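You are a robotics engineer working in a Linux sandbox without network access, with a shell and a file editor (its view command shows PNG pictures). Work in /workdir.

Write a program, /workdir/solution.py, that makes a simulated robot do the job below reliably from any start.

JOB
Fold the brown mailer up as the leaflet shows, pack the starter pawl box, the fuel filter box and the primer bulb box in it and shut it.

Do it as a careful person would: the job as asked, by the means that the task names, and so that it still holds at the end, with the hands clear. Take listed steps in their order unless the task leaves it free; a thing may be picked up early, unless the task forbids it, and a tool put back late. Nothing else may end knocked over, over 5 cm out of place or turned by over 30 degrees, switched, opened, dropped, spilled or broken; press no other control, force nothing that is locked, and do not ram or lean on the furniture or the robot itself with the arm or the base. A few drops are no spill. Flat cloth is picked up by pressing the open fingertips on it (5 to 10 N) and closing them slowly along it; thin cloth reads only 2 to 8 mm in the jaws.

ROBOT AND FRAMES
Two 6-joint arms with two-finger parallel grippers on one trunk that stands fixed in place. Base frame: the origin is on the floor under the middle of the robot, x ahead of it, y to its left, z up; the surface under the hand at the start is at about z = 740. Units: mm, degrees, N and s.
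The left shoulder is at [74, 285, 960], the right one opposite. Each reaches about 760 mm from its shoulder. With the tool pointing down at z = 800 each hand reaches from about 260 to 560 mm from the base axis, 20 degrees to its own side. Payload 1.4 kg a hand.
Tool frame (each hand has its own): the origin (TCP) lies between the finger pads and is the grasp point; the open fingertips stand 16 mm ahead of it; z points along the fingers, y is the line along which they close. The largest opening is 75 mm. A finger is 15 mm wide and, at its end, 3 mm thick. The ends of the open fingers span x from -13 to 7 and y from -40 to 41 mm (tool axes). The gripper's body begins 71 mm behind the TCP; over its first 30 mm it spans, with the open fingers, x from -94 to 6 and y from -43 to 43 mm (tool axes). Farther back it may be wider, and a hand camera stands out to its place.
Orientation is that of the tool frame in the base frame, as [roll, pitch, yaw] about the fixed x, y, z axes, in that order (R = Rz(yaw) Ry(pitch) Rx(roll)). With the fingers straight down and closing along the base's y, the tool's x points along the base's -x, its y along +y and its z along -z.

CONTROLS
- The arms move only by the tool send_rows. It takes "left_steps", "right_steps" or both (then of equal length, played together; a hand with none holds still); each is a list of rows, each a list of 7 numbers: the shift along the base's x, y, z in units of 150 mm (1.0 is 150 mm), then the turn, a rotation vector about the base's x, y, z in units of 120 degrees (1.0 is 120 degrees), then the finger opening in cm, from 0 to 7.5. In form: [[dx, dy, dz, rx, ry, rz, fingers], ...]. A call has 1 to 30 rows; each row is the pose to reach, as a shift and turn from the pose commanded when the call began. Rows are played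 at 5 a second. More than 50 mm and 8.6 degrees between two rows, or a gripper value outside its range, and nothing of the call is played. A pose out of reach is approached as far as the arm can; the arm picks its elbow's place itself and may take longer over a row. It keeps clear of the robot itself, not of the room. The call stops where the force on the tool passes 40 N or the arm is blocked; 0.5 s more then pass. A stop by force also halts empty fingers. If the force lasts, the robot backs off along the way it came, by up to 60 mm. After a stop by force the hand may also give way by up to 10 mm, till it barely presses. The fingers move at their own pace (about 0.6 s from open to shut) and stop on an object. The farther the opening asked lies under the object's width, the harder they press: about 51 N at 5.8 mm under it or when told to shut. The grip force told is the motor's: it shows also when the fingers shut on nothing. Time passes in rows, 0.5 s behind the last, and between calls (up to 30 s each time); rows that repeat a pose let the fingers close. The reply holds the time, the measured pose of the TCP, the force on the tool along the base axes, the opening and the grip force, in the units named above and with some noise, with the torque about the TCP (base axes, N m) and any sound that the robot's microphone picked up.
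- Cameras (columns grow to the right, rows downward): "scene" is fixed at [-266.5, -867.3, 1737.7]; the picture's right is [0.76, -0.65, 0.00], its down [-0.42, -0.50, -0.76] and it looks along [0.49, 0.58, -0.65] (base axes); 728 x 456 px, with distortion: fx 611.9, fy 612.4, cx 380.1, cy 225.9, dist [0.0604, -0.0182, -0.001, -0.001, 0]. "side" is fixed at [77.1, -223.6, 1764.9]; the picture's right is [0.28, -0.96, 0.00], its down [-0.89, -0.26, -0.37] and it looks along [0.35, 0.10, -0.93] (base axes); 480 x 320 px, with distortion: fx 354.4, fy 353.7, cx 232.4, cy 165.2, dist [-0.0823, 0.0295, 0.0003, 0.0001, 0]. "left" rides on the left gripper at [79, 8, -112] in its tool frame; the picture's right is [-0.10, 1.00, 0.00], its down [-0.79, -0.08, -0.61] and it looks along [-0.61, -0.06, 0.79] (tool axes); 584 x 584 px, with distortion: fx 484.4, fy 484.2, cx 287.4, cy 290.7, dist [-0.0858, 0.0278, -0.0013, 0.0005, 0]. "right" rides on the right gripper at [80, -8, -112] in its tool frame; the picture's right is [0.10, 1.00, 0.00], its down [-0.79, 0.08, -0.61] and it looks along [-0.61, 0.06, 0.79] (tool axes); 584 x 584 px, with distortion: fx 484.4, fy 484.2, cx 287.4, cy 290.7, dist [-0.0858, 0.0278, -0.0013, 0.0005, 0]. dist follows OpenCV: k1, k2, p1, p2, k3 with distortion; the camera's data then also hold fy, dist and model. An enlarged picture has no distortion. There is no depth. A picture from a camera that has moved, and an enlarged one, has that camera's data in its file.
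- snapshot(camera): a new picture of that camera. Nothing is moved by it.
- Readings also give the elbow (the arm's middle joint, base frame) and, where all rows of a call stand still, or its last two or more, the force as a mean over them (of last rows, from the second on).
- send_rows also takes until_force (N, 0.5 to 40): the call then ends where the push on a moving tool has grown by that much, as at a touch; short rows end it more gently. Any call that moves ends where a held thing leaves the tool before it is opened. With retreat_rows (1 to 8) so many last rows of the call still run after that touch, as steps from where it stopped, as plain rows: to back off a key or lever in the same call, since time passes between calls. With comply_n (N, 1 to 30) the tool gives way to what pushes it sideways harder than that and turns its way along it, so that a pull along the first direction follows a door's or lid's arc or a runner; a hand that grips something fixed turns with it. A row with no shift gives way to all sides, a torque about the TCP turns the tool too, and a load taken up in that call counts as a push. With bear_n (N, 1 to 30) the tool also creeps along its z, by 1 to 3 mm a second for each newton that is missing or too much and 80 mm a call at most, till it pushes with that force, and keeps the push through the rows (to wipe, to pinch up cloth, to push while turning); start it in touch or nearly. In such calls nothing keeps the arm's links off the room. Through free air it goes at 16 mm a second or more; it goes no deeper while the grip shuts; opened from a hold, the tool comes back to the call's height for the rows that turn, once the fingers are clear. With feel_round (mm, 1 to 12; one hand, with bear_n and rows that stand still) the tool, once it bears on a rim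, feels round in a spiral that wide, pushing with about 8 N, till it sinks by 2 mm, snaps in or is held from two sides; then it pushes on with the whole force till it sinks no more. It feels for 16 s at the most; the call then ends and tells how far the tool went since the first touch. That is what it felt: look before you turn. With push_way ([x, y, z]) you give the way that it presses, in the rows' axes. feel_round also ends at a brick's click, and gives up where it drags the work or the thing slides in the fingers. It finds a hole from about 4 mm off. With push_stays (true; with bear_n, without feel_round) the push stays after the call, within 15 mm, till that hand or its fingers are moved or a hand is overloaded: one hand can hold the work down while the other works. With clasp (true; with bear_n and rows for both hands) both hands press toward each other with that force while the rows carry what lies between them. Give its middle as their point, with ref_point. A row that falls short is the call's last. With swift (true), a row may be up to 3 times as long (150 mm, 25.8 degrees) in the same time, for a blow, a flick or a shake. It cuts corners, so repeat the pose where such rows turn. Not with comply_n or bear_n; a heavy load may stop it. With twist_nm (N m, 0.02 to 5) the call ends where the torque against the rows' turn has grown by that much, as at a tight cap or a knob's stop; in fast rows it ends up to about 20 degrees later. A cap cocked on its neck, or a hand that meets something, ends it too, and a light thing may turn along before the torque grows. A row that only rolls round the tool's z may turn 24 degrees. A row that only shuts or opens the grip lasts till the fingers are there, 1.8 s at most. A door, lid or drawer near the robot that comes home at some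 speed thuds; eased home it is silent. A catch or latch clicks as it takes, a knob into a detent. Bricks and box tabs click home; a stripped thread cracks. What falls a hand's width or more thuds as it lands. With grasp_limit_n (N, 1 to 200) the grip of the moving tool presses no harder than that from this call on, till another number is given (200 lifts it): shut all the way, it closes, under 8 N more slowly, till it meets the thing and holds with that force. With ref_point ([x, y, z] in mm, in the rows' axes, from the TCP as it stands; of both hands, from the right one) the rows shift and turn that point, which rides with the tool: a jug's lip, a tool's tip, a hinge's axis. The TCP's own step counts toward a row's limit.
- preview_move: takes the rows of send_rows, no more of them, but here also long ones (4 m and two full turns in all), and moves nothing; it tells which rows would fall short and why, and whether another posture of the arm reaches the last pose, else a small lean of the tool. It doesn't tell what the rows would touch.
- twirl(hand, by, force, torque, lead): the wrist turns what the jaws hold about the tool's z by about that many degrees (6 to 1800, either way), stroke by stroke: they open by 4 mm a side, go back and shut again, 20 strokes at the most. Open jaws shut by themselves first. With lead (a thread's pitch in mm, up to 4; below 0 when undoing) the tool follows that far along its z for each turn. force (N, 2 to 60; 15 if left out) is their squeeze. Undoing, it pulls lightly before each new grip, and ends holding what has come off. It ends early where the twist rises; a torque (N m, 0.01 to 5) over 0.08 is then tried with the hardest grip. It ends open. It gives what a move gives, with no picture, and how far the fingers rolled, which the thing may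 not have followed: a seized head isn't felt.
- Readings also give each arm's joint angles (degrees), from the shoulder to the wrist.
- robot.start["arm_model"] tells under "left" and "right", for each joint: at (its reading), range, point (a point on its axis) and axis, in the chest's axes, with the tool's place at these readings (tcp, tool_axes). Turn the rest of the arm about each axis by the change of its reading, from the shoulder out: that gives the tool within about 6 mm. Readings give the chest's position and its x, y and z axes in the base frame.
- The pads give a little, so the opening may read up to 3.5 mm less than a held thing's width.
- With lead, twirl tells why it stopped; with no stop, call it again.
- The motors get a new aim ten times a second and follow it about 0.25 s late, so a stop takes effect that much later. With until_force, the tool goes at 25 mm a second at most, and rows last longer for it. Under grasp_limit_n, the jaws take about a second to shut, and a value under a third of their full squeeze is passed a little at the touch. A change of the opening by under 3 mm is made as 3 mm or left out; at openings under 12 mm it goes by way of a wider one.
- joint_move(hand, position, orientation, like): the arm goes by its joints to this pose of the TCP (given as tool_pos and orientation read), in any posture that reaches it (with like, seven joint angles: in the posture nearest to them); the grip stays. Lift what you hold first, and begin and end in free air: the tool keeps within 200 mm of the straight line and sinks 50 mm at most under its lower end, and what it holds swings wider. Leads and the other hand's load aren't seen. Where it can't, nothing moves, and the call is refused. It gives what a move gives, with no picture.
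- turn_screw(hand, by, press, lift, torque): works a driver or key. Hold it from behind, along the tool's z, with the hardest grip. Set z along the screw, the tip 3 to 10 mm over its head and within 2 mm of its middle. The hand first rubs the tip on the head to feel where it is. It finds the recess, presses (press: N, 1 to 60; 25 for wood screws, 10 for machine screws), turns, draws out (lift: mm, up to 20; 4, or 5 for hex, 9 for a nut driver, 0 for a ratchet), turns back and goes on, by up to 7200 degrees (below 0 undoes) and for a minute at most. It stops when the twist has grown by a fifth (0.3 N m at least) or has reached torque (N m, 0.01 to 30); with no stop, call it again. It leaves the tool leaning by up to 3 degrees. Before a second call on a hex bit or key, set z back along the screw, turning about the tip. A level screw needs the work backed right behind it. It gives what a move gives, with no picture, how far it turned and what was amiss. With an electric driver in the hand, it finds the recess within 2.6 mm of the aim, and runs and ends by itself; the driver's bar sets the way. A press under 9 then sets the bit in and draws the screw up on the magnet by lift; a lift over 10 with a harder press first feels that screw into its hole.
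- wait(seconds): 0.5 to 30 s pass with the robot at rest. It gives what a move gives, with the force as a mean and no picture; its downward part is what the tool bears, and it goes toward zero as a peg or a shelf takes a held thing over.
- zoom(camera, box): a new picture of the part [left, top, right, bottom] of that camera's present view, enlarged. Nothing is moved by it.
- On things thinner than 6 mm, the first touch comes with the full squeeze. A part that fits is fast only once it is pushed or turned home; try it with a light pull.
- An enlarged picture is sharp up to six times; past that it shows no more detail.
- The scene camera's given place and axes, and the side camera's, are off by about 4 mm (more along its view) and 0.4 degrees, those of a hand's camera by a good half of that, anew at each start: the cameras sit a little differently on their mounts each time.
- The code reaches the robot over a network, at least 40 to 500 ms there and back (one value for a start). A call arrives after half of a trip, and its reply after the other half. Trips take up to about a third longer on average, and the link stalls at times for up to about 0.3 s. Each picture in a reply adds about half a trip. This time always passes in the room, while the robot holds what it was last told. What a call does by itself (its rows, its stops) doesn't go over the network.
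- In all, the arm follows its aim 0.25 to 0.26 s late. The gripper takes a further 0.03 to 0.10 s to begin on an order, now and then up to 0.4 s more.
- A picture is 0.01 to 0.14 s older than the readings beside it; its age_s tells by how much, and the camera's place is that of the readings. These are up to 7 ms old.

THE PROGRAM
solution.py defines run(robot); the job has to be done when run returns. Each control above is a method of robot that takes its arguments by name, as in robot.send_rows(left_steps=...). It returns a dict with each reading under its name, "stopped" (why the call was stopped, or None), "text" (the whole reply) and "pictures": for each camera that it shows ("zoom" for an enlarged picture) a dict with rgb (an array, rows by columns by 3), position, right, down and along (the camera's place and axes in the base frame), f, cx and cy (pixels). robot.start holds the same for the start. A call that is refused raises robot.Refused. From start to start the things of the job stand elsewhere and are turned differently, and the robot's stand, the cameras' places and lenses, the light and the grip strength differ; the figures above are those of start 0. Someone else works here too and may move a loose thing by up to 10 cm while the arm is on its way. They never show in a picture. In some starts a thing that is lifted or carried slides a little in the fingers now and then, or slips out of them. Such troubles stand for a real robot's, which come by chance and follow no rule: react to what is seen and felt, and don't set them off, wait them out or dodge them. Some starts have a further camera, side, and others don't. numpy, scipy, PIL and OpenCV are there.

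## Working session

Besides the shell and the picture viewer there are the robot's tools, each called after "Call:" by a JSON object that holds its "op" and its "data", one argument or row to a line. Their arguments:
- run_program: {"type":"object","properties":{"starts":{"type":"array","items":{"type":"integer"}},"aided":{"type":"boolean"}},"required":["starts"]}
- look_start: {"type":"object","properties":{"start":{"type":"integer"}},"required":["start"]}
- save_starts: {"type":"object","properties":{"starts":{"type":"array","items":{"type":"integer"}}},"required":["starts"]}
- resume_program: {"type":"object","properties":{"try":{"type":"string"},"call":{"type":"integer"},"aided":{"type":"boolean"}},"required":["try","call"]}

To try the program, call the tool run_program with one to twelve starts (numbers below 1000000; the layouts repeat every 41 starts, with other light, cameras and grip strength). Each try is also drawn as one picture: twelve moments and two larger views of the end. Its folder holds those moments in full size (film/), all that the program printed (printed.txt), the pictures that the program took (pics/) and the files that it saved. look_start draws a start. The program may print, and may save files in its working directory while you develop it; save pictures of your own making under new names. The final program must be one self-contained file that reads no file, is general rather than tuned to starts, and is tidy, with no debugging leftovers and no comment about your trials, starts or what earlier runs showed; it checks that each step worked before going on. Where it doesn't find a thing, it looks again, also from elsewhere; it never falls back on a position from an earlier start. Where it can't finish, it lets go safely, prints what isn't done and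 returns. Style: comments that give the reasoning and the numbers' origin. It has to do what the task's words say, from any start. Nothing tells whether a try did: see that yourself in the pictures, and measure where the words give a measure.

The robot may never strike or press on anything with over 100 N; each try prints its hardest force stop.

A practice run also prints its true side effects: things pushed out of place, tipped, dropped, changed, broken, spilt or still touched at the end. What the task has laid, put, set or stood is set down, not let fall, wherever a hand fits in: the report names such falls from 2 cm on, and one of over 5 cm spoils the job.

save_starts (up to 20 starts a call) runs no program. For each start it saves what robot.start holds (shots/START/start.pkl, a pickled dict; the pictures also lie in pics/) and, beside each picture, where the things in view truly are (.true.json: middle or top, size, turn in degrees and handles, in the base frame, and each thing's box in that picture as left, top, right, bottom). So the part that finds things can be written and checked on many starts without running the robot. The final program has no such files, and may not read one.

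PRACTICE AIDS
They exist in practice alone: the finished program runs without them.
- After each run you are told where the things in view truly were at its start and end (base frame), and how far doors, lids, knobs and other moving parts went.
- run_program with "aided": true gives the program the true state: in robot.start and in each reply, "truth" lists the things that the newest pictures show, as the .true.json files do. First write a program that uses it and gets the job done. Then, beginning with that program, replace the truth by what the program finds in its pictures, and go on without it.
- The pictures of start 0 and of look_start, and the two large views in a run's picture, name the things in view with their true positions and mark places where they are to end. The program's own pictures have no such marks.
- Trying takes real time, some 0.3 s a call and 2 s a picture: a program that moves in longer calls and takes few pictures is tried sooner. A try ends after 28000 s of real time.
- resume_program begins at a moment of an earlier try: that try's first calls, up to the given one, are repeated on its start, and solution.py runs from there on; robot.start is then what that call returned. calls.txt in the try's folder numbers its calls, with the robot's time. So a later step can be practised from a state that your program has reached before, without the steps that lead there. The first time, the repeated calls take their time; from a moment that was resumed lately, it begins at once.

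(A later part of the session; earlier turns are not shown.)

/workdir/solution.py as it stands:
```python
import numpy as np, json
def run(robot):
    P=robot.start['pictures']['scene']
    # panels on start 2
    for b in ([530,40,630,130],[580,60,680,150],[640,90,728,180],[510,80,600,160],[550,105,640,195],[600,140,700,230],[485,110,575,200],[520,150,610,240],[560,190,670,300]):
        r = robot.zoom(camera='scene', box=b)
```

View /tmp/p.png

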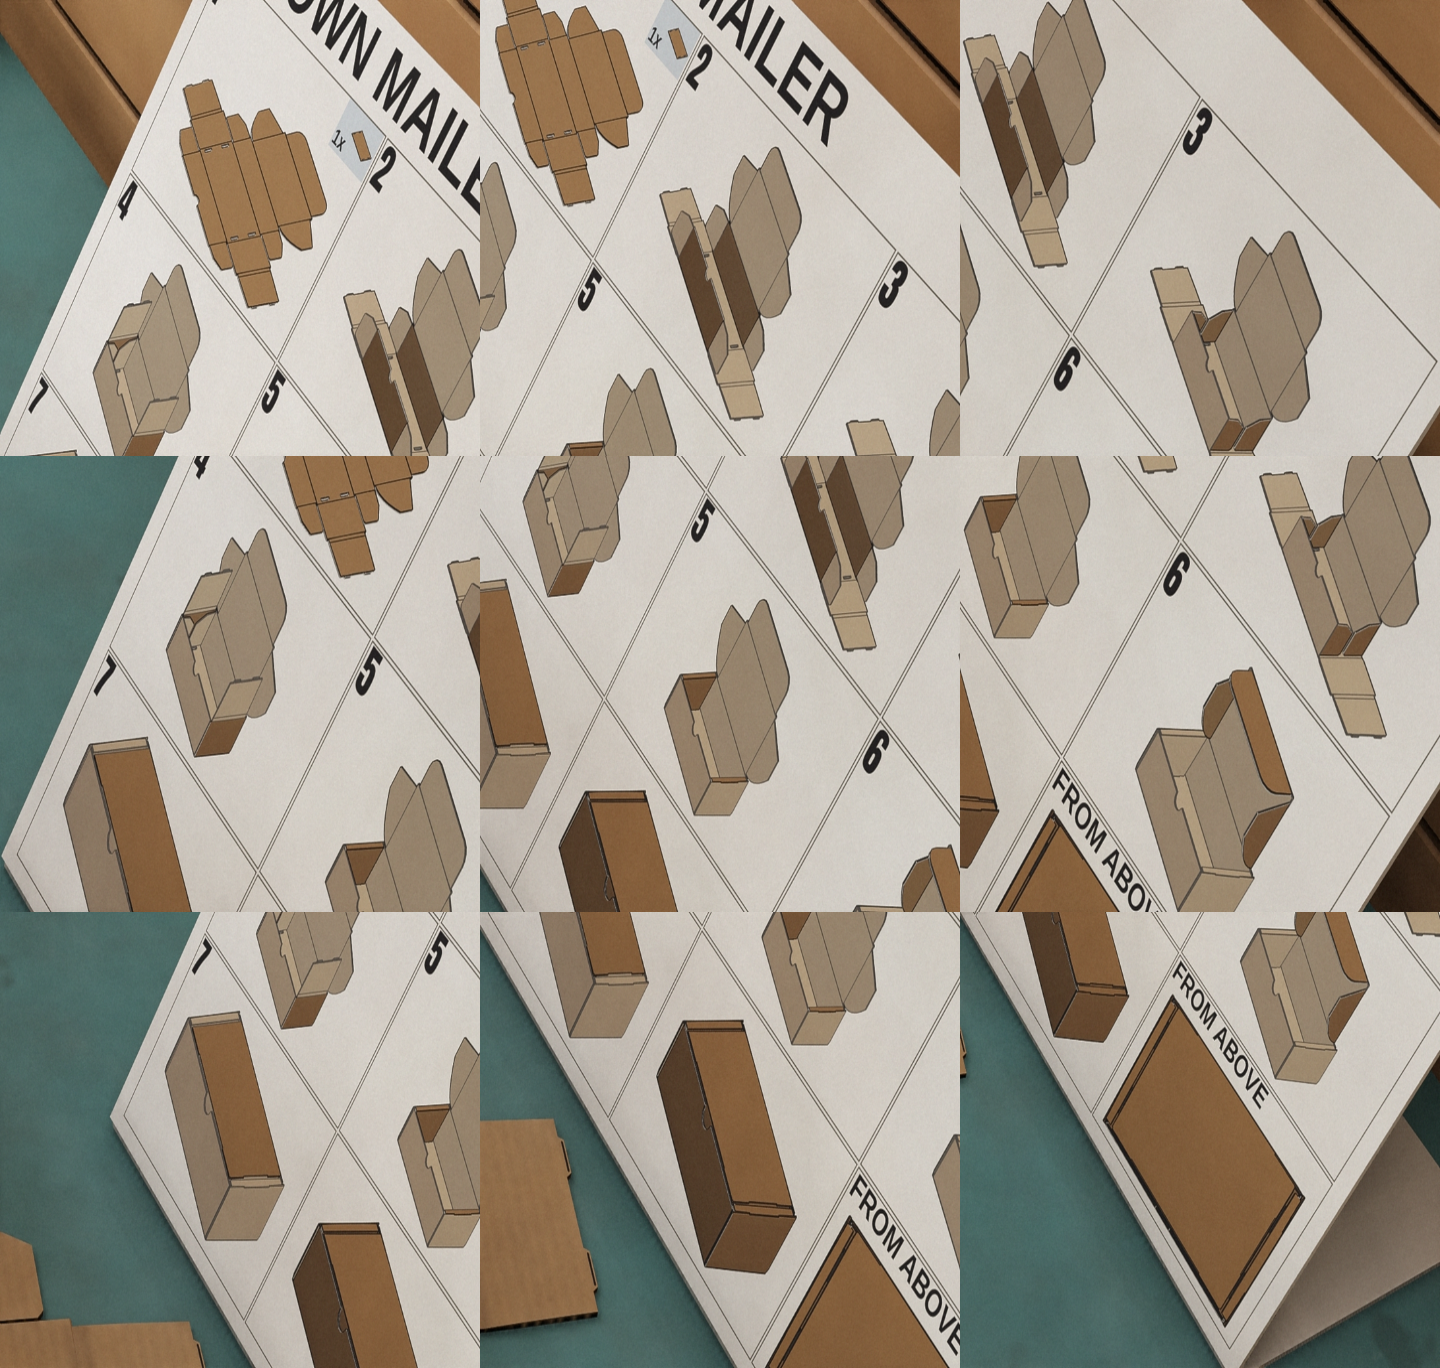

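```bash
cd /workdir; mkdir -p dev; cat > dev/common.py <<'EOF'
import pickle, json, glob, numpy as np, cv2
def load_start(i):
    s=pickle.load(open(f'/workdir/shots/{i}/start.pkl','rb'))
    th={}
    for f in glob.glob(f'/workdir/shots/{i}/pics/*.true.json'):
        for t in json.load(open(f))['things']: th[t['name']]=t
    return s,th
def load_pic(path):
    path=path.replace('.png','').replace('.json','')
    p=json.load(open(path+'.json'))
    p['rgb']=cv2.imread(path+'.png')[:,:,::-1].copy()
    return p
def project(p,X):
    X=np.asarray(X,float)
    R=np.array([p['right'],p['down'],p['along']],float)
    c=(X-np.array(p['position'],float))@R.T
    x=c[...,0]/c[...,2]; y=c[...,1]/c[...,2]
    d=p.get('dist')
    if d is not None:
        k1,k2,p1,p2,k3=d
        r2=x*x+y*y; g=1+k1*r2+k2*r2**2+k3*r2**3
        x,y=x*g+2*p1*x*y+p2*(r2+2*x*x), y*g+p1*(r2+2*y*y)+2*p2*x*y
    return np.stack([p['f']*x+p['cx'],p.get('fy',p['f'])*y+p['cy']],-1)
def rectify(p,c,yaw,ur,vr,s=2,z=743):
    u=np.arange(ur[0],ur[1],1/s); v=np.arange(vr[1],vr[0],-1/s)
    U,V=np.meshgrid(u,v); a=np.radians(yaw)
    X=np.stack([c[0]+U*np.cos(a)-V*np.sin(a),c[1]+U*np.sin(a)+V*np.cos(a),np.full_like(U,z)],-1)
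    m=project(p,X).astype(np.float32)
    return cv2.remap(p['rgb'],m[...,0],m[...,1],cv2.INTER_CUBIC)
EOF
cat > /tmp/a.py <<'EOF'
import sys; sys.path.insert(0,'/workdir/dev')
from common import *
from collections import defaultdict
D=defaultdict(list)
for i in range(20):
    s,th=load_start(i)
    m=th['brown mailer']; a=np.radians(m['yaw']); R=np.array([[np.cos(a),np.sin(a)],[-np.sin(a),np.cos(a)]])
    for n,t in th.items():
        if 'pivot' in t:
            D[n+' pivot'].append(R@(np.array(t['pivot'][:2])-m['centre'][:2]))
            D[n+' centre'].append(R@(np.array(t['centre'][:2])-m['centre'][:2]))
            if 'handles' in t: D[n+' handle'].append(R@(np.array(t['handles'][0][:2])-m['centre'][:2]))
for n in sorted(D): print(n[13:],len(D[n]),np.mean(D[n],0).round(1),np.std(D[n],0).round(1))
s,th=load_start(16); m=th['brown mailer']
im=rectify(s['pictures']['scene'],m['centre'],m['yaw'],(-260,260),(-150,320))
cv2.imwrite('/tmp/r.png',im[:,:,::-1])
EOF
python3 /tmp/a.py; pip list 2>/dev/null
```

```text
back wall centre 18 [ 0.1 88.3] [0.5 0.2]
back wall pivot 18 [ 0.2 56.7] [0.4 0.3]
front wall centre 14 [  0.2 -87.5] [0.4 0.4]
front wall pivot 14 [  0.  -56.3] [0.4 0.4]
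left back ear centre 11 [-119.8   87. ] [0.5 0.6]
left back ear handle 11 [-139.4   82.8] [0.4 0.7]
left back ear pivot 11 [-94.8  88.9] [0.6 0.7]
left front ear centre 14 [-120.   -86.6] [0.5 0.7]
left front ear handle 14 [-139.4  -82.6] [0.6 0.7]
left front ear pivot 14 [-94.7 -88.6] [0.5 0.5]
left inner wall centre 10 [-199.1    0. ] [0.3 0.9]
left inner wall handle 10 [-222.4   -0. ] [0.3 1.1]
left inner wall pivot 10 [-1.681e+02 -1.000e-01] [0.3 1.1]
left lid wing centre 10 [-110.   175.1] [0.8 0.6]
left lid wing handle 10 [-132.7  186.3] [0.9 0.7]
left lid wing pivot 10 [-86.8 172.8] [0.7 0.5]
left outer wall centre 14 [-1.301e+02  1.000e-01] [0.4 0.7]
left outer wall pivot 14 [-98.3   0. ] [0.3 0.6]
left wall top centre 13 [-1.648e+02 -1.000e-01] [0.3 0.9]
left wall top pivot 13 [-161.2   -0. ] [0.3 0.8]
lid centre 13 [  0.2 174.4] [0.8 0.4]
lid pivot 13 [1.000e-01 1.196e+02] [0.6 0.4]
right back ear centre 17 [120.   86.7] [0.7 0.8]
right back ear handle 17 [139.5  82.9] [0.6 0.8]
right back ear pivot 17 [95.  88.9] [0.7 0.7]
right front ear centre 15 [120.  -86.5] [0.6 0.8]
right front ear handle 15 [139.5 -82.7] [0.5 0.9]
right front ear pivot 15 [ 94.9 -88.6] [0.6 0.6]
right inner wall centre 15 [1.992e+02 1.000e-01] [0.5 1.1]
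right inner wall handle 15 [2.223e+02 1.000e-01] [0.4 1.3]
right inner wall pivot 15 [1.682e+02 1.000e-01] [0.3 1.1]
right lid wing centre 13 [110.4 174.8] [1.1 0.6]
right lid wing handle 13 [133.1 186. ] [1.1 0.7]
right lid wing pivot 13 [ 87.2 172.6] [0.9 0.6]
right outer wall centre 16 [1.301e+02 1.000e-01] [0.4 0.7]
right outer wall pivot 16 [98.3  0. ] [0.4 0.6]
right wall top centre 16 [1.65e+02 1.00e-01] [0.4 1. ]
right wall top pivot 16 [1.613e+02 1.000e-01] [0.4 0.9]
tuck flap centre 11 [  0.6 257.2] [1.1 0.4]
tuck flap handle 11 [  0.7 277.3] [1.3 0.4]
tuck flap pivot 11 [  0.5 229.2] [1.  0.3]
```

View /tmp/r.png

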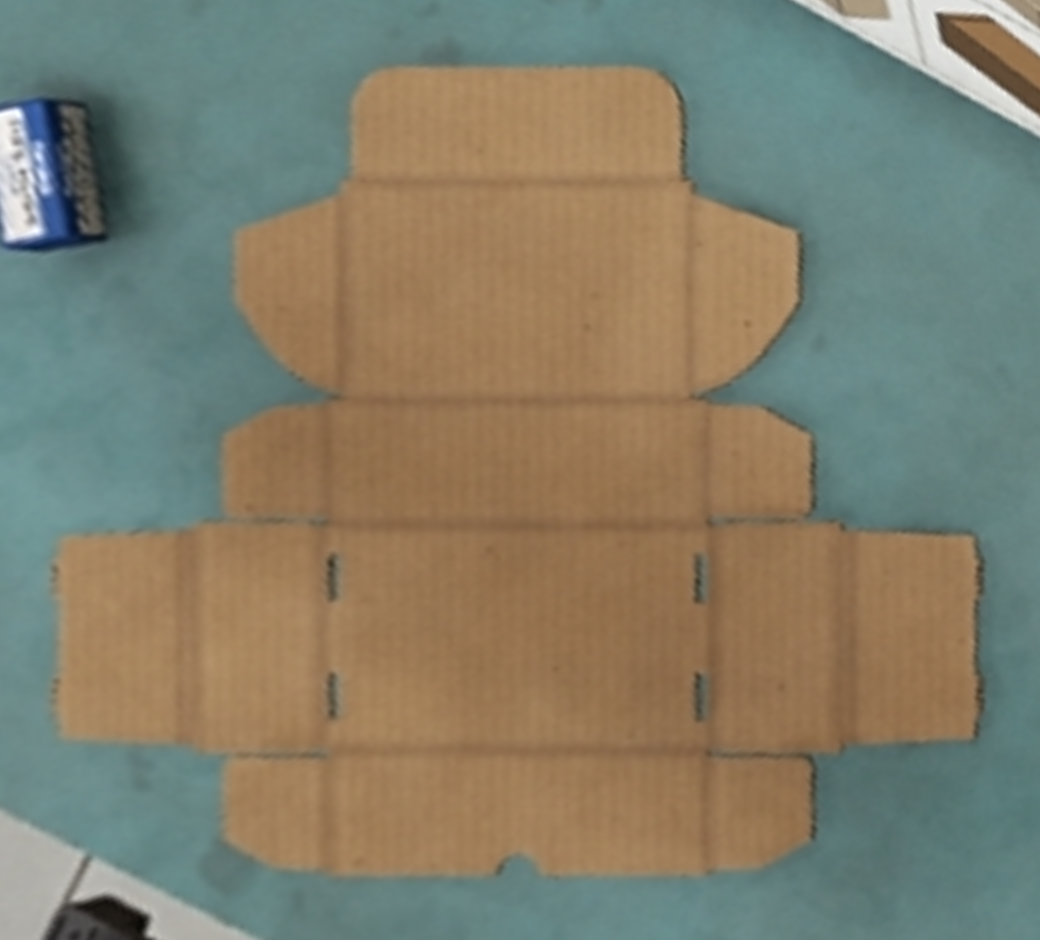

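```bash
cd /workdir; cat > dev/lib0.py <<'EOF'
import numpy as np, time, cv2, json, pickle
from scipy.spatial.transform import Rotation as Rot
np.set_printoptions(precision=1, suppress=True, linewidth=200)
def rpy(o): return Rot.from_euler('xyz',o,degrees=True).as_matrix()
def torpy(R): return Rot.from_matrix(R).as_euler('xyz',degrees=True)
def rot(axis,deg):
    a=np.asarray(axis,float); return Rot.from_rotvec(a/np.linalg.norm(a)*np.radians(deg)).as_matrix()
DOWN=np.diag([-1.,1,-1])
def down(yaw): return rot([0,0,1],yaw)@DOWN
def project(p,X):
    X=np.asarray(X,float)
    R=np.array([p['right'],p['down'],p['along']],float)
    c=(X-np.array(p['position'],float))@R.T
    x=c[...,0]/c[...,2]; y=c[...,1]/c[...,2]
    d=p.get('dist')
    if d is not None:
        k1,k2,p1,p2,k3=d
        r2=x*x+y*y; g=1+k1*r2+k2*r2**2+k3*r2**3
        x,y=x*g+2*p1*x*y+p2*(r2+2*x*x), y*g+p1*(r2+2*y*y)+2*p2*x*y
    return np.stack([p['f']*x+p['cx'],p.get('fy',p['f'])*y+p['cy']],-1)
class Bot:
    def __init__(s,robot):
        s.r=robot; s.last=robot.start; s.cmd={}; s.open={}
        for h in ('left','right'):
            s.cmd[h]=s.read(h); s.open[h]=s.last[h+'_opening']
    def read(s,h): return np.array(s.last[h+'_tool_pos'],float), rpy(s.last[h+'_orientation'])
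    def move(s,n=None,step=30,turn=7,hold=0,say=True,kw={},**tg):
        # tg: hand -> (pos,R,opening) or list of them
        paths={}
        for h,t in tg.items():
            paths[h]=t if isinstance(t,list) else [t]
        K=max(len(p) for p in paths.values())
        seq={h:[] for h in paths}; cur={h:(s.cmd[h][0],s.cmd[h][1],s.open[h]) for h in paths}
        for k in range(K):
            nxt={}
            for h,p in paths.items():
                t=p[min(k,len(p)-1)]; t=tuple(t)+(None,)*(3-len(t))
                nxt[h]=tuple(cur[h][i] if t[i] is None else (np.asarray(t[i],float) if i<2 else t[i]) for i in range(3))
            m=n or max(1,max(int(np.ceil(max(np.linalg.norm(nxt[h][0]-cur[h][0])/step,np.degrees(Rot.from_matrix(nxt[h][1]@cur[h][1].T).magnitude())/turn))) for h in paths))
            for h in paths:
                rv=Rot.from_matrix(nxt[h][1]@cur[h][1].T).as_rotvec()
                for i in range(1,m+1):
                    f=i/m
                    seq[h].append((cur[h][0]+f*(nxt[h][0]-cur[h][0]),Rot.from_rotvec(rv*f).as_matrix()@cur[h][1],nxt[h][2]))
            cur=nxt
        for h in seq: seq[h]+= [seq[h][-1]]*hold
        N=len(next(iter(seq.values())))
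        for a in range(0,N,30):
            rows={}
            for h in seq:
                p0,R0=s.cmd[h]
                rows[h+'_steps']=[[float(x) for x in (*((p-p0)/150),*(np.degrees(Rot.from_matrix(R@R0.T).as_rotvec())/120),min(7.5,o/10))] for p,R,o in seq[h][a:a+30]]
            t=time.time(); s.last=s.r.send_rows(**rows,**kw)
            for h in seq:
                p,R,o=seq[h][min(a+30,N)-1]; s.cmd[h]=(p,R); s.open[h]=o
            if s.last['stopped']: break
        if say: s.report(tg.keys())
        return s.last
    def report(s,hands):
        for h in hands:
            p,R=s.read(h)
            print(f"t={s.last['clock']} {h} cmd {s.cmd[h][0]} err {p-s.cmd[h][0]} rot {np.degrees(Rot.from_matrix(R@s.cmd[h][1].T).as_rotvec())} F {s.last[h+'_ft_force']} open {s.last[h+'_opening']} J {s.last[h+'_joint angles']} stop {s.last['stopped']}")
    def zoom(s,cam,X,half):
        P=s.r.start['pictures'][cam]; c=project(P,X); H,W=P['rgb'].shape[:2]
        hw=half*W/H
        c=np.clip(c,[hw,half],[W-hw,H-half])
        return s.r.zoom(camera=cam,box=[int(c[0]-hw),int(c[1]-half),int(c[0]+hw),int(c[1]+half)])
EOF
cat > /tmp/e.py <<'EOF'
def run(robot):
    b=Bot(robot)
    t=time.time()
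    r=b.move(left=([300,380,950],down(0),75),right=([330,-300,900],down(0),75))
    print(time.time()-t, r.keys(), r['pictures'].keys()); print(r['text'])
    for yaw,o in ((0,75),(-45,75),(-90,75),(45,75),(90,75),(90,0),(45,0),(0,0)):
        r=b.move(right=([360,-300,860],down(yaw),o),hold=2)
        b.zoom('scene',[360,-300,930],110)
    r=robot.wait(seconds=1); print(r['text'])
    r=robot.preview_move(right_steps=[[3,0,0,0,0,0,1]]); print(r['text'])
    r=robot.snapshot(camera='left'); print(r['text'],r.keys())
EOF
cat dev/lib0.py /tmp/e.py > solution.py
```

```text
(no output)
```

Call:
{"op": "run_program", "data": {
  "starts": [12]
}}

```text
start 12: the program ran to its end; ended at 27 s after 20 calls; force stops 0; side effects: none; picture: runs/004_start12/film.png
truly, at the start (base frame, mm): brown mailer middle [382.0, -94.0, 741.0], turned -35.0 degrees; starter pawl box middle [292.0, 168.0, 751.0], turned -72.0 degrees; brown mailer inside top [384.0, -91.0, 743.0], turned -35.0 degrees; fuel filter box middle [390.0, 296.0, 752.0], turned 65.0 degrees; primer bulb box middle [468.0, -318.0, 750.0], turned 77.0 degrees; brown mailer front wall middle [332.0, -166.0, 741.0], turned to 0.0 degrees (shut 90.0, open 0.0); brown mailer left lid wing middle [392.0, 113.0, 741.0], turned to 0.0 degrees (shut 90.0, open 0.0); brown mailer left front ear middle [234.0, -96.0, 741.0], turned to -0.0 degrees (shut 90.0, open 0.0); brown mailer left outer wall middle [276.0, -19.0, 741.0], turned to -0.0 degrees (shut 90.0, open 0.0); brown mailer left back ear middle [334.0, 46.0, 741.0], turned to 0.0 degrees (shut 90.0, open 0.0); brown mailer left wall top middle [247.0, 1.0, 741.0], turned to 0.0 degrees (shut 90.0, open 0.0); brown mailer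 back wall middle [433.0, -22.0, 741.0], turned to -0.0 degrees (shut 90.0, open 0.0); brown mailer right front ear middle [431.0, -234.0, 741.0], turned to -0.0 degrees (shut 90.0, open 0.0); brown mailer left inner wall middle [219.0, 20.0, 741.0], turned to 0.0 degrees (shut 90.0, open 0.0); brown mailer lid middle [482.0, 49.0, 741.0], turned to -0.0 degrees (shut 90.0, open 0.0); brown mailer tuck flap middle [530.0, 117.0, 741.0], turned to -0.0 degrees (shut 90.0, open 0.0)
truly, at the end (base frame, mm): brown mailer middle [382.0, -94.0, 741.0], turned -35.0 degrees; starter pawl box middle [292.0, 168.0, 751.0], turned -72.0 degrees; brown mailer inside top [384.0, -91.0, 743.0], turned -35.0 degrees; fuel filter box middle [390.0, 296.0, 752.0], turned 65.0 degrees; primer bulb box middle [468.0, -318.0, 750.0], turned 77.0 degrees; brown mailer right front ear middle [431.0, -234.0, 741.0], turned to -0.0 degrees (shut 90.0, open 0.0); brown mailer front wall middle [332.0, -166.0, 741.0], turned to 0.0 degrees (shut 90.0, open 0.0); brown mailer right outer wall middle [489.0, -168.0, 741.0], turned to -0.0 degrees (shut 90.0, open 0.0); brown mailer right wall top middle [517.0, -188.0, 741.0], turned to 0.0 degrees (shut 90.0, open 0.0); brown mailer right inner wall middle [545.0, -208.0, 741.0], turned to 0.0 degrees (shut 90.0, open 0.0); brown mailer left front ear middle [234.0, -96.0, 741.0], turned to -0.0 degrees (shut 90.0, open 0.0); brown mailer right back ear middle [530.0, -92.0, 741.0], turned to 0.0 degrees (shut 90.0, open 0.0); brown mailer back wall middle [433.0, -22.0, 741.0], turned to -0.0 degrees (shut 90.0, open 0.0); brown mailer left outer wall middle [276.0, -19.0, 741.0], turned to -0.0 degrees (shut 90.0, open 0.0); brown mailer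 left wall top middle [247.0, 1.0, 741.0], turned to 0.0 degrees (shut 90.0, open 0.0); brown mailer left lid wing middle [392.0, 113.0, 741.0], turned to 0.0 degrees (shut 90.0, open 0.0)
truly, parts that move: brown mailer front wall turns from 90 (shut) to 0 (open) degrees: 0 at the start, 0 to 0 on the way, 0 at the end; brown mailer left lid wing turns from 90 (shut) to 0 (open) degrees: 0 at the start, 0 to 0 on the way, 0 at the end; brown mailer left front ear turns from 90 (shut) to 0 (open) degrees: -0 at the start, -0 to -0 on the way, -0 at the end; brown mailer left outer wall turns from 90 (shut) to 0 (open) degrees: -0 at the start, -0 to -0 on the way, -0 at the end; brown mailer left back ear turns from 90 (shut) to 0 (open) degrees: 0 at the start, 0 to 0 on the way, 0 at the end; brown mailer left wall top turns from 90 (shut) to 0 (open) degrees: 0 at the start, 0 to 0 on the way, 0 at the end; brown mailer back wall turns from 90 (shut) to 0 (open) degrees: -0 at the start, -0 to -0 on the way, -0 at the end; brown mailer right front ear turns from 90 (shut) to 0 (open) degrees: -0 at the start, -0 to -0 on the way, -0 at the end
low a turn about the tool's z of: [100.0, -140.0]
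right joints allow a turn about the tool's z of: [120.0, -120.0]
chest position: [0.0, -0.1, 959.9]
chest axes: [[1.0, 0.0, 0.0], [0.0, 1.0, 0.0], [0.0, 0.0, 1.0]]
t=3.7 right cmd [ 360. -300.  860.] err [-4.6  1.4  1.5] rot [ 0.3  0.4 -0.2] F [-2.3, -0.7, 0.2] open 74.9 J [0.1, 20.5, 0.0, 108.1, 51.8, 89.7, 0.3] stop None
t=6.4 right cmd [ 360. -300.  860.] err [-0.5  1.4 -2.1] rot [0.3 1.  0.5] F [1.8, -0.5, 0.3] open 74.9 J [-5.2, 19.9, 0.0, 109.9, 51.2, 89.8, 39.3] stop None
t=9.2 right cmd [ 360. -300.  860.] err [-0.9  2.3 -1.6] rot [0.3 0.9 0.7] F [3.3, 0.0, 0.5] open 74.9 J [-8.1, 14.0, 0.0, 117.7, 49.4, 89.8, 81.3] stop None
t=14.4 right cmd [ 360. -300.  860.] err [ 1.1 -0.1 -2. ] rot [ 0.1  0.7 -0.7] F [1.8, 1.1, -0.7] open 74.9 J [5.2, 19.9, 0.0, 109.8, 51.0, 89.8, -39.2] stop None
t=17.1 right cmd [ 360. -300.  860.] err [-1.  -0.2 -1.7] rot [ 0.   0.7 -0.4] F [2.3, 1.1, -0.2] open 74.9 J [8.3, 13.7, 0.0, 117.9, 49.1, 89.9, -81.3] stop None
t=19.1 right cmd [ 360. -300.  860.] err [-0.8  0.1 -1.8] rot [ 0.   0.7 -0.2] F [1.5, 0.5, -0.1] open 0.0 J [8.3, 13.7, 0.0, 118.0, 49.0, 89.9, -81.4] stop None
t=21.8 right cmd [ 360. -300.  860.] err [-1.7  1.   0.5] rot [ 0.2 -0.4  0.4] F [-2.3, -0.2, -0.3] open 0.0 J [5.5, 18.1, 0.0, 111.5, 50.1, 89.9, -39.9] stop None
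t=24.6 right cmd [ 360. -300.  860.] err [-0.2  0.5  0.6] rot [ 0.1 -0.3  0.7] F [-2.0, 0.3, -0.1] open 0.0 J [0.1, 20.7, 0.0, 107.8, 51.2, 89.9, -0.6] stop None
clock: 26.5
left_tool_pos: [299.9, 379.9, 948.9]
left_orientation: [-179.8, -0.6, -179.7]
left_ft_force: [1.4, 0.6, 0.2]
left_mean force: [1.42, -0.05, 0.2]
left_wrist_torque: [0.0, 0.02, -0.01]
left_opening: 74.9
left_grip_force: 0.1
left_joint angles: [-15.8, 6.1, 0.0, 105.4, 69.2, 90.0, -15.4]
left_elbow: [106.0, 313.1, 1223.0]
right_tool_pos: [359.9, -299.6, 860.7]
right_orientation: [179.9, 0.4, -179.3]
right_ft_force: [-2.5, 0.5, -0.4]
right_mean force: [-1.76, 0.14, -0.4]
right_wrist_torque: [-0.05, -0.03, 0.02]
right_opening: 0.0
right_grip_force: 45.0
right_joint angles: [0.1, 20.7, 0.0, 107.8, 51.2, 89.9, -0.6]
right_elbow: [173.0, -300.0, 1206.9]
chest position: [0.0, -0.1, 959.9]
chest axes: [[1.0, 0.0, 0.0], [0.0, 1.0, 0.0], [0.0, 0.0, 1.0]]
right hand would fall short: row 1 (row 1: joint 4 at its end (1 is at the shoulder); short by 277.0 mm and 0.0 degrees; no clear posture reaches the last pose from here)
taken dict_keys(['stopped', 'text', 'taken', 'pictures'])
```

```bash
cd /workdir; d=$(ls -d runs/* | tail -1); cat $d/printed.txt; ls $d/pics | grep png; cat $d/calls.txt
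```

```text
t=2.2 left cmd [300. 380. 950.] err [ 0.8 -0.3 -0.9] rot [-0.2  0.6  0.2] F [2.5, -0.1, -0.1] open 74.9 J [-15.7, 6.2, 0.0, 105.2, 69.2, 90.0, -15.4] stop None
t=2.2 right cmd [ 330. -300.  900.] err [1.5 1.4 4. ] rot [ 0.3 -0.5 -0.2] F [-1.1, -0.2, -0.6] open 74.9 J [0.1, 11.4, 0.0, 109.4, 58.7, 89.7, 0.3] stop None
1.401569128036499 dict_keys(['stopped', 'text', 'clock', 'left_tool_pos', 'left_orientation', 'left_ft_force', 'left_wrist_torque', 'left_opening', 'left_grip_force', 'left_joint angles', 'left_elbow', 'right_tool_pos', 'right_orientation', 'right_ft_force', 'right_wrist_torque', 'right_opening', 'right_grip_force', 'right_joint angles', 'right_elbow', "left joints allow a turn about the tool's z of", "right joints allow a turn about the tool's z of", 'chest position', 'chest axes', 'pictures']) dict_keys([])
clock: 2.2
left_tool_pos: [300.8, 379.7, 949.1]
left_orientation: [-179.8, -0.6, -179.8]
left_ft_force: [2.5, -0.1, -0.1]
left_wrist_torque: [0.0, 0.02, 0.01]
left_opening: 74.9
left_grip_force: 0.0
left_joint angles: [-15.7, 6.2, 0.0, 105.2, 69.2, 90.0, -15.4]
left_elbow: [107.1, 313.1, 1222.0]
right_tool_pos: [331.5, -298.6, 904.0]
right_orientation: [179.7, 0.5, 179.8]
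right_ft_force: [-1.1, -0.2, -0.6]
right_wrist_torque: [0.03, 0.04, -0.03]
right_opening: 74.9
right_grip_force: 0.0
right_joint angles: [0.1, 11.4, 0.0, 109.4, 58.7, 89.7, 0.3]
right_elbow: [132.2, -300.0, 1219.0]
left joints allow a turn about the tool's z of: [100.0, -140.0]
right joints allow a turn about the tool's z of: [120.0, -120.0]
chest position: [0.0, -0.1, 959.9]
chest axes: [[1.0, 0.0, 0.0], [0.0, 1.0, 0.0], [0.0, 0.0, 1.0]]
t=3.7 right cmd [ 360. -300.  860.] err [-4.6  1.4  1.5] rot [ 0.3  0.4 -0.2] F [-2.3, -0.7, 0.2] open 74.9 J [0.1, 20.5, 0.0, 108.1, 51.8, 89.7, 0.3] stop None
t=6.4 right cmd [ 360. -300.  860.] err [-0.5  1.4 -2.1] rot [0.3 1.  0.5] F [1.8, -0.5, 0.3] open 74.9 J [-5.2, 19.9, 0.0, 109.9, 51.2, 89.8, 39.3] stop None
t=9.2 right cmd [ 360. -300.  860.] err [-0.9  2.3 -1.6] rot [0.3 0.9 0.7] F [3.3, 0.0, 0.5] open 74.9 J [-8.1, 14.0, 0.0, 117.7, 49.4, 89.8, 81.3] stop None
t=14.4 right cmd [ 360. -300.  860.] err [ 1.1 -0.1 -2. ] rot [ 0.1  0.7 -0.7] F [1.8, 1.1, -0.7] open 74.9 J [5.2, 19.9, 0.0, 109.8, 51.0, 89.8, -39.2] stop None
t=17.1 right cmd [ 360. -300.  860.] err [-1.  -0.2 -1.7] rot [ 0.   0.7 -0.4] F [2.3, 1.1, -0.2] open 74.9 J [8.3, 13.7, 0.0, 117.9, 49.1, 89.9, -81.3] stop None
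t=19.1 right cmd [ 360. -300.  860.] err [-0.8  0.1 -1.8] rot [ 0.   0.7 -0.2] F [1.5, 0.5, -0.1] open 0.0 J [8.3, 13.7, 0.0, 118.0, 49.0, 89.9, -81.4] stop None
t=21.8 right cmd [ 360. -300.  860.] err [-1.7  1.   0.5] rot [ 0.2 -0.4  0.4] F [-2.3, -0.2, -0.3] open 0.0 J [5.5, 18.1, 0.0, 111.5, 50.1, 89.9, -39.9] stop None
t=24.6 right cmd [ 360. -300.  860.] err [-0.2  0.5  0.6] rot [ 0.1 -0.3  0.7] F [-2.0, 0.3, -0.1] open 0.0 J [0.1, 20.7, 0.0, 107.8, 51.2, 89.9, -0.6] stop None
clock: 26.5
left_tool_pos: [299.9, 379.9, 948.9]
left_orientation: [-179.8, -0.6, -179.7]
left_ft_force: [1.4, 0.6, 0.2]
left_mean force: [1.42, -0.05, 0.2]
left_wrist_torque: [0.0, 0.02, -0.01]
left_opening: 74.9
left_grip_force: 0.1
left_joint angles: [-15.8, 6.1, 0.0, 105.4, 69.2, 90.0, -15.4]
left_elbow: [106.0, 313.1, 1223.0]
right_tool_pos: [359.9, -299.6, 860.7]
right_orientation: [179.9, 0.4, -179.3]
right_ft_force: [-2.5, 0.5, -0.4]
right_mean force: [-1.76, 0.14, -0.4]
right_wrist_torque: [-0.05, -0.03, 0.02]
right_opening: 0.0
right_grip_force: 45.0
right_joint angles: [0.1, 20.7, 0.0, 107.8, 51.2, 89.9, -0.6]
right_elbow: [173.0, -300.0, 1206.9]
chest position: [0.0, -0.1, 959.9]
chest axes: [[1.0, 0.0, 0.0], [0.0, 1.0, 0.0], [0.0, 0.0, 1.0]]
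right hand would fall short: row 1 (row 1: joint 4 at its end (1 is at the shoulder); short by 277.0 mm and 0.0 degrees; no clear posture reaches the last pose from here)
taken dict_keys(['stopped', 'text', 'taken', 'pictures'])
000_left.png
000_right.png
000_scene.png
000_side.png
003_zoom.png
006_zoom.png
008_zoom.png
011_zoom.png
013_zoom.png
015_zoom.png
018_zoom.png
020_zoom.png
023_left.png
1 2.2 s send_rows
2 3.7 s send_rows
3 3.9 s zoom
4 6.4 s send_rows
5 6.6 s zoom
6 9.2 s send_rows
7 9.3 s zoom
8 14.4 s send_rows
9 14.6 s zoom
10 17.1 s send_rows
11 17.4 s zoom
12 19.1 s send_rows
13 19.3 s zoom
14 21.8 s send_rows
15 22.0 s zoom
16 24.6 s send_rows
17 24.7 s zoom
18 26.5 s wait
19 26.6 s preview_move
20 26.8 s snapshot
```

```bash
cd /workdir; cat > dev/mont.py <<'EOF'
import sys,glob,cv2,numpy as np,os
# usage: mont.py run cols width [pattern|indices]
run=sys.argv[1]
if run=='last': run=sorted(glob.glob('/workdir/runs/*'),key=os.path.getmtime)[-1]
else: run=sorted(glob.glob(f'/workdir/runs/{run}*'))[0]
cols=int(sys.argv[2]); W=int(sys.argv[3])
fs=sorted(glob.glob(run+'/pics/*.png'))
fs=[f for f in fs if not os.path.basename(f).startswith('000')]
for a in sys.argv[4:]:
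    if a=='film': fs=sorted(glob.glob(run+'/film/*.png'))
    elif ':' in a: fs=fs[slice(*[int(x) if x else None for x in a.split(':')])]
    elif a[0].isdigit(): fs=[fs[int(x)] for x in a.split(',') if x]
    else: fs=[f for f in fs if any(x in os.path.basename(f) for x in a.split(','))]
ims=[]
for f in fs:
    im=cv2.imread(f); im=cv2.resize(im,(W,int(im.shape[0]*W/im.shape[1])),interpolation=cv2.INTER_AREA)
    cv2.putText(im,os.path.basename(f)[:-4],(3,14),0,0.5,(0,255,255),1); ims.append(im)
rows=[]
for i in range(0,len(ims),cols):
    r=ims[i:i+cols]; H=max(x.shape[0] for x in r)
    r=[np.pad(x,((0,H-x.shape[0]),(0,0),(0,0))) for x in r]+[np.zeros((H,W,3),np.uint8)]*(cols-len(r))
    rows.append(np.hstack(r))
cv2.imwrite('/tmp/m.png',np.vstack(rows)); print(run,len(ims))
EOF
python3 dev/mont.py last 2 728 zoom
```

```text
/workdir/runs/004_start12 8
```

View /tmp/m.png

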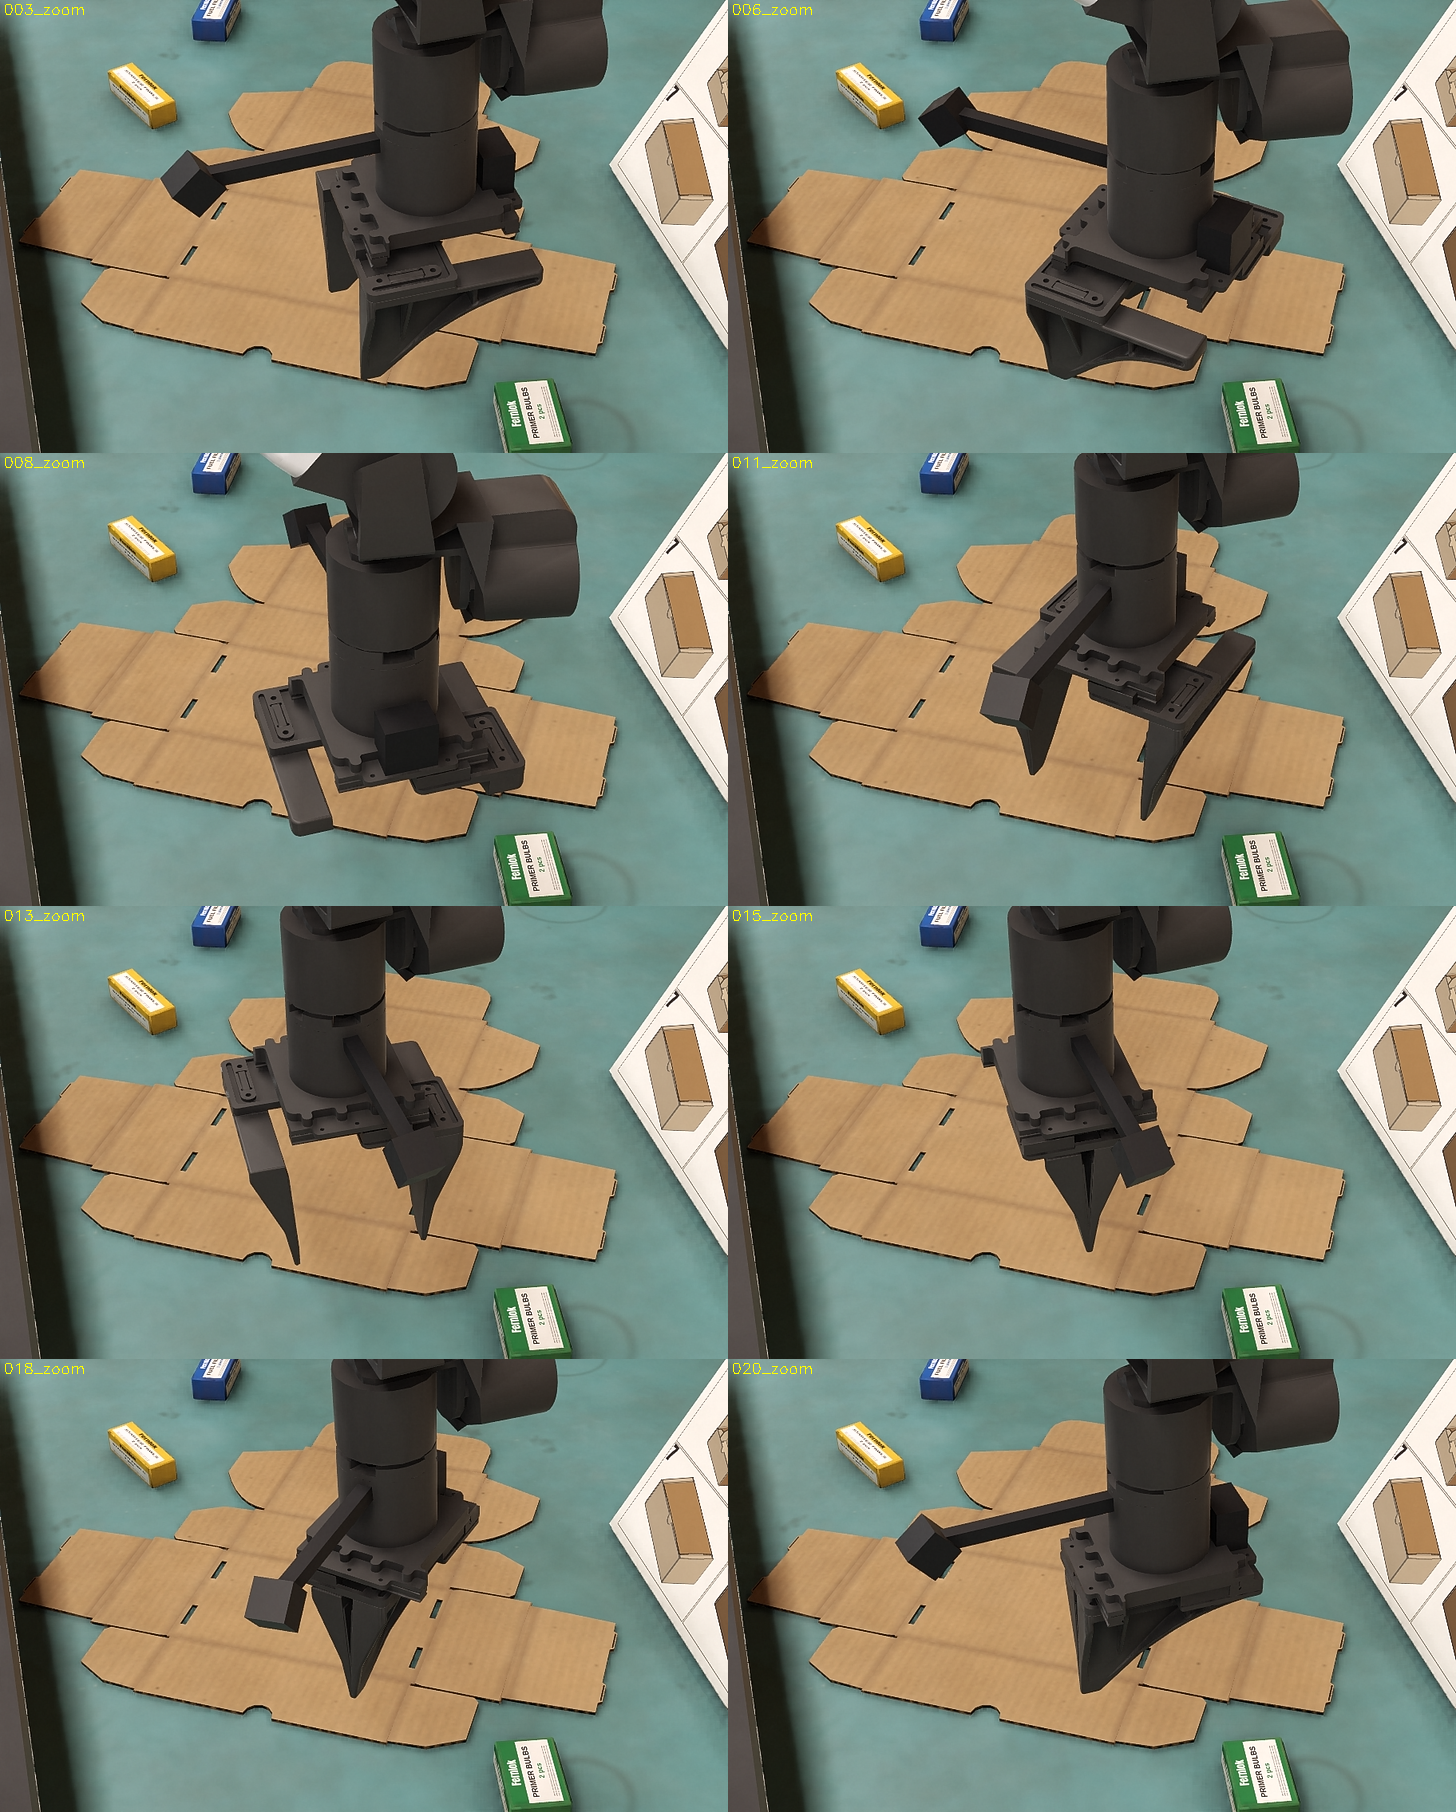

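```bash
cd /workdir; cat > /tmp/a.py <<'EOF'
import sys; sys.path.insert(0,'/workdir/dev')
from common import *
from lib0 import rot
np.set_printoptions(precision=2,suppress=True)
for i in (0,3,7):
  s,th=load_start(i)
  for h in ('left','right'):
    m=s['arm_model'][h]
    idx=[0,1,3,4,5,6]
    P=np.array(m['point'])[idx]; A=np.array(m['axis'])[idx]; at=np.array(m['at'])[idx]
    q=np.array([0,0,90,90,90,0.])
    R=np.eye(3); t=np.zeros(3); pts=[];ax=[]
    for k in range(6):
        pts.append(R@P[k]+t); ax.append(R@A[k])
        Rk=rot(A[k],q[k]-at[k]); t=t+R@(P[k]-Rk@P[k]); R=R@Rk
    print(h,np.array(pts).tolist().__repr__()[:0]); print(np.hstack([pts,ax])); print(R@m['tcp']+t, (R@np.array(m['tool_axes']).T).T.round(3).tolist())
EOF
python3 /tmp/a.py
```

```text
left 
[[ 60.   300.   -40.9    0.     0.    -1.  ]
 [ 79.95 299.97  -0.     0.     1.     0.  ]
 [ 79.95 300.03 264.05   0.     1.     0.  ]
 [324.93 299.96 324.02   0.     1.     0.  ]
 [364.43 299.99 250.01   1.     0.     0.  ]
 [325.   300.02 214.71  -0.    -0.     1.  ]]
[280.95 300.07  83.72] [[-1.0, -0.0, -0.0], [-0.0, 1.0, 0.0], [0.0, 0.0, -1.0]]
right 
[[  60.   -300.    -40.9     0.      0.      1.  ]
 [  80.02 -299.98    0.     -0.      1.      0.  ]
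 [  79.97 -299.96  264.01   -0.      1.     -0.  ]
 [ 324.95 -299.99  323.96   -0.      1.      0.  ]
 [ 364.48 -300.01  250.01   -1.     -0.     -0.  ]
 [ 325.04 -300.    214.66    0.      0.     -1.  ]]
[ 281.01 -299.97   83.66] [[-1.0, -0.0, 0.0], [-0.0, 1.0, 0.0], [0.0, 0.0, -1.0]]
left 
[[ 60.   300.   -40.9    0.     0.    -1.  ]
 [ 80.01 299.97   0.     0.     1.     0.  ]
 [ 79.99 299.97 263.96   0.     1.    -0.  ]
 [325.05 299.94 324.02   0.     1.    -0.  ]
 [364.57 299.96 250.08   1.    -0.     0.  ]
 [325.02 299.99 214.71  -0.    -0.     1.  ]]
[281.02 299.99  83.76] [[-1.0, 0.0, -0.0], [0.0, 1.0, 0.0], [0.0, 0.0, -1.0]]
right 
[[  60.   -300.    -40.9     0.      0.      1.  ]
 [  80.01 -300.      0.      0.      1.      0.  ]
 [  80.   -300.02  263.99    0.      1.     -0.  ]
 [ 324.91 -299.96  324.04    0.      1.     -0.  ]
 [ 364.47 -299.95  250.01   -1.     -0.     -0.  ]
 [ 325.   -299.99  214.73    0.      0.     -1.  ]]
[ 280.97 -299.99   83.74] [[-1.0, -0.0, -0.0], [0.0, 1.0, 0.0], [0.0, 0.0, -1.0]]
left 
[[ 60.   300.   -40.9    0.     0.    -1.  ]
 [ 80.   300.02   0.    -0.     1.     0.  ]
 [ 79.97 300.02 264.    -0.     1.     0.  ]
 [324.95 300.   324.05  -0.     1.     0.  ]
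 [364.48 299.98 250.02   1.     0.     0.  ]
 [324.94 300.02 214.73  -0.     0.     1.  ]]
[281.01 299.96  83.7 ] [[-1.0, -0.0, -0.0], [-0.0, 1.0, 0.0], [0.0, -0.0, -1.0]]
right 
[[  60.   -300.    -40.9     0.      0.      1.  ]
 [  80.   -299.95    0.     -0.      1.      0.  ]
 [  80.05 -299.96  264.02   -0.      1.      0.  ]
 [ 325.06 -299.96  324.01   -0.      1.      0.  ]
 [ 364.51 -300.04  249.95   -1.     -0.      0.  ]
 [ 325.01 -300.01  214.71   -0.      0.     -1.  ]]
[ 280.96 -299.95   83.65] [[-1.0, -0.0, -0.0], [0.0, 1.0, -0.0], [-0.0, 0.0, -1.0]]
```

```bash
cd /workdir; cat >> dev/lib0.py <<'EOF'
def ik(h,p,R):
    sg=1 if h=='left' else -1
    W=np.asarray(p,float)-44*R[:,0]-166.3*R[:,2]-[60,300*sg,960]
    a=np.arctan2(W[1],W[0]); e=np.array([np.cos(a),np.sin(a),0]); n=np.array([-e[1],e[0],0])
    z=R[:,2]; q5=np.arcsin(np.clip(z@n,-1,1)); phi=np.arctan2(-z@e,-z[2])
    d=-np.sin(phi)*e-np.cos(phi)*np.array([0,0,1.])
    J=W-74*d; r=J@e-20; zz=J[2]; L=np.hypot(r,zz); l1=264; l2=np.hypot(245,60)
    if L>l1+l2: return None
    q2=np.arctan2(r,zz)-np.arccos((l1*l1+L*L-l2*l2)/(2*l1*L))
    bend=np.pi-np.arccos((l1*l1+l2*l2-L*L)/(2*l1*l2))
    q3=bend+np.arctan2(60,245)
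    q4=phi-q2-q3+np.pi
    x0=-np.cross(d,n)*-1
    x0=np.cross(n,d)
    q6=np.arctan2(np.cross(x0,R[:,0])@z,x0@R[:,0])
    q=np.degrees([a,q2,q3,q4,q5,q6])
    return np.array([-sg*q[0],q[1],q[2],q[3],90+sg*q[4],-sg*q[5]])
def tool(z,x=None,y=None):
    z=np.asarray(z,float); z=z/np.linalg.norm(z)
    if x is not None:
        x=np.asarray(x,float); x=x-(x@z)*z; x/=np.linalg.norm(x); y=np.cross(z,x)
    else:
        y=np.asarray(y,float); y=y-(y@z)*z; y/=np.linalg.norm(y); x=np.cross(y,z)
    return np.stack([x,y,z],1)
def truth(r): return {t['name'].replace('brown mailer ','').replace('brown mailer','M'):t for t in r.get('truth',[])}
SHORT={'front wall':'F','back wall':'B','lid':'L','tuck flap':'T','right outer wall':'RO','right wall top':'RT','right inner wall':'RI','left outer wall':'LO','left wall top':'LT','left inner wall':'LI','right front ear':'RFe','right back ear':'RBe','left front ear':'LFe','left back ear':'LBe','right lid wing':'Rw','left lid wing':'Lw'}
def angles(r):
    t=truth(r); m=t.get('M',{})
    return f"M {m.get('centre')} {m.get('yaw')} tilt {m.get('tilt')} | "+' '.join(f"{SHORT[k]}={t[k]['now']:.0f}" for k in SHORT if k in t and abs(t[k]['now'])>0.5)+' | unseen '+' '.join(SHORT[k] for k in SHORT if k not in t)
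EOF
cat > /tmp/a.py <<'EOF'
import sys; sys.path.insert(0,'/workdir/dev')
from common import *
from lib0 import *
for i in (0,3):
  s,th=load_start(i)
  for h in ('left','right'):
    print(ik(h,s[h+'_tool_pos'],rpy(s[h+'_orientation'])), s[h+'_joint angles'])
EOF
python3 /tmp/a.py
cat > /tmp/e.py <<'EOF'
def run(robot):
    b=Bot(robot)
    m=truth(robot.start)['M']; c=np.array(m['centre'][:2]+[740.]); M=rot([0,0,1],m['yaw'])
    W=lambda u,v,z: c+M@np.array([u,v,z],float)
    # left holds
    RL=M@tool([0.1,0.3,-1],x=[-0.3,-1,0])
    tipL=lambda P,R: P-R@[-2,0,16]
    print(ik('left',tipL(W(-50,30,3),RL),RL))
    th=np.radians(30)
    RR=M@tool([0,np.sin(th),-np.cos(th)],x=[1,0,0])
    o=30
    sy=-1 if (RR[:,1]@M[:,1])>0 else 1
    tipR=lambda P,R: P-R@[-2,sy*o/2,16]
    print(ik('right',tipR(W(50,-130,0),RR),RR))
    b.move(left=(tipL(W(-50,30,100),RL),RL,0),right=(tipR(W(50,-135,100),RR),RR,o))
    b.move(left=(tipL(W(-50,30,20),RL),),right=(tipR(W(50,-135,20),RR),))
    robot.snapshot(camera='scene')
    for z in (10,5,2,0,-3,-6,-9):
        b.move(left=(tipL(W(-50,30,z+3),RL),),hold=2)
    for z in (10,5,2,0,-2,-4):
        b.move(right=(tipR(W(50,-135,z),RR),),hold=2)
    b.zoom('scene',W(0,-60,40),70); robot.snapshot(camera='right')
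    for v in (-128,-122,-118,-114):
        r=b.move(right=(tipR(W(50,v,-3),RR),),hold=2); print(angles(r))
    b.zoom('scene',W(0,-60,40),70); robot.snapshot(camera='right')
    for a in (5,10,20,30,45,60):
        rr=57
        r=b.move(right=(tipR(W(50,-56.5-rr*np.cos(np.radians(a)),rr*np.sin(np.radians(a))),RR),),hold=1); print(angles(r))
    r=b.zoom('scene',W(0,-60,40),70); print(angles(r)); robot.snapshot(camera='right')
EOF
cat dev/lib0.py /tmp/e.py > solution.py
```

```text
[47.  22.5 77.3 79.6 90.5 46.8] [47.0, 22.5, 0.0, 77.2, 79.7, 90.6, 46.7]
[  6.3   0.6 110.6  68.7  89.4   6.2] [6.3, 0.6, 0.0, 110.6, 68.7, 89.4, 6.1]
[35.4 23.4 82.2 73.8 90.7 35.3] [35.3, 23.4, 0.0, 82.2, 73.8, 90.6, 35.3]
[-45.2   2.7  91.7  85.2  90.6 -44.8] [-45.2, 2.7, 0.0, 91.7, 85.2, 90.6, -44.8]
```

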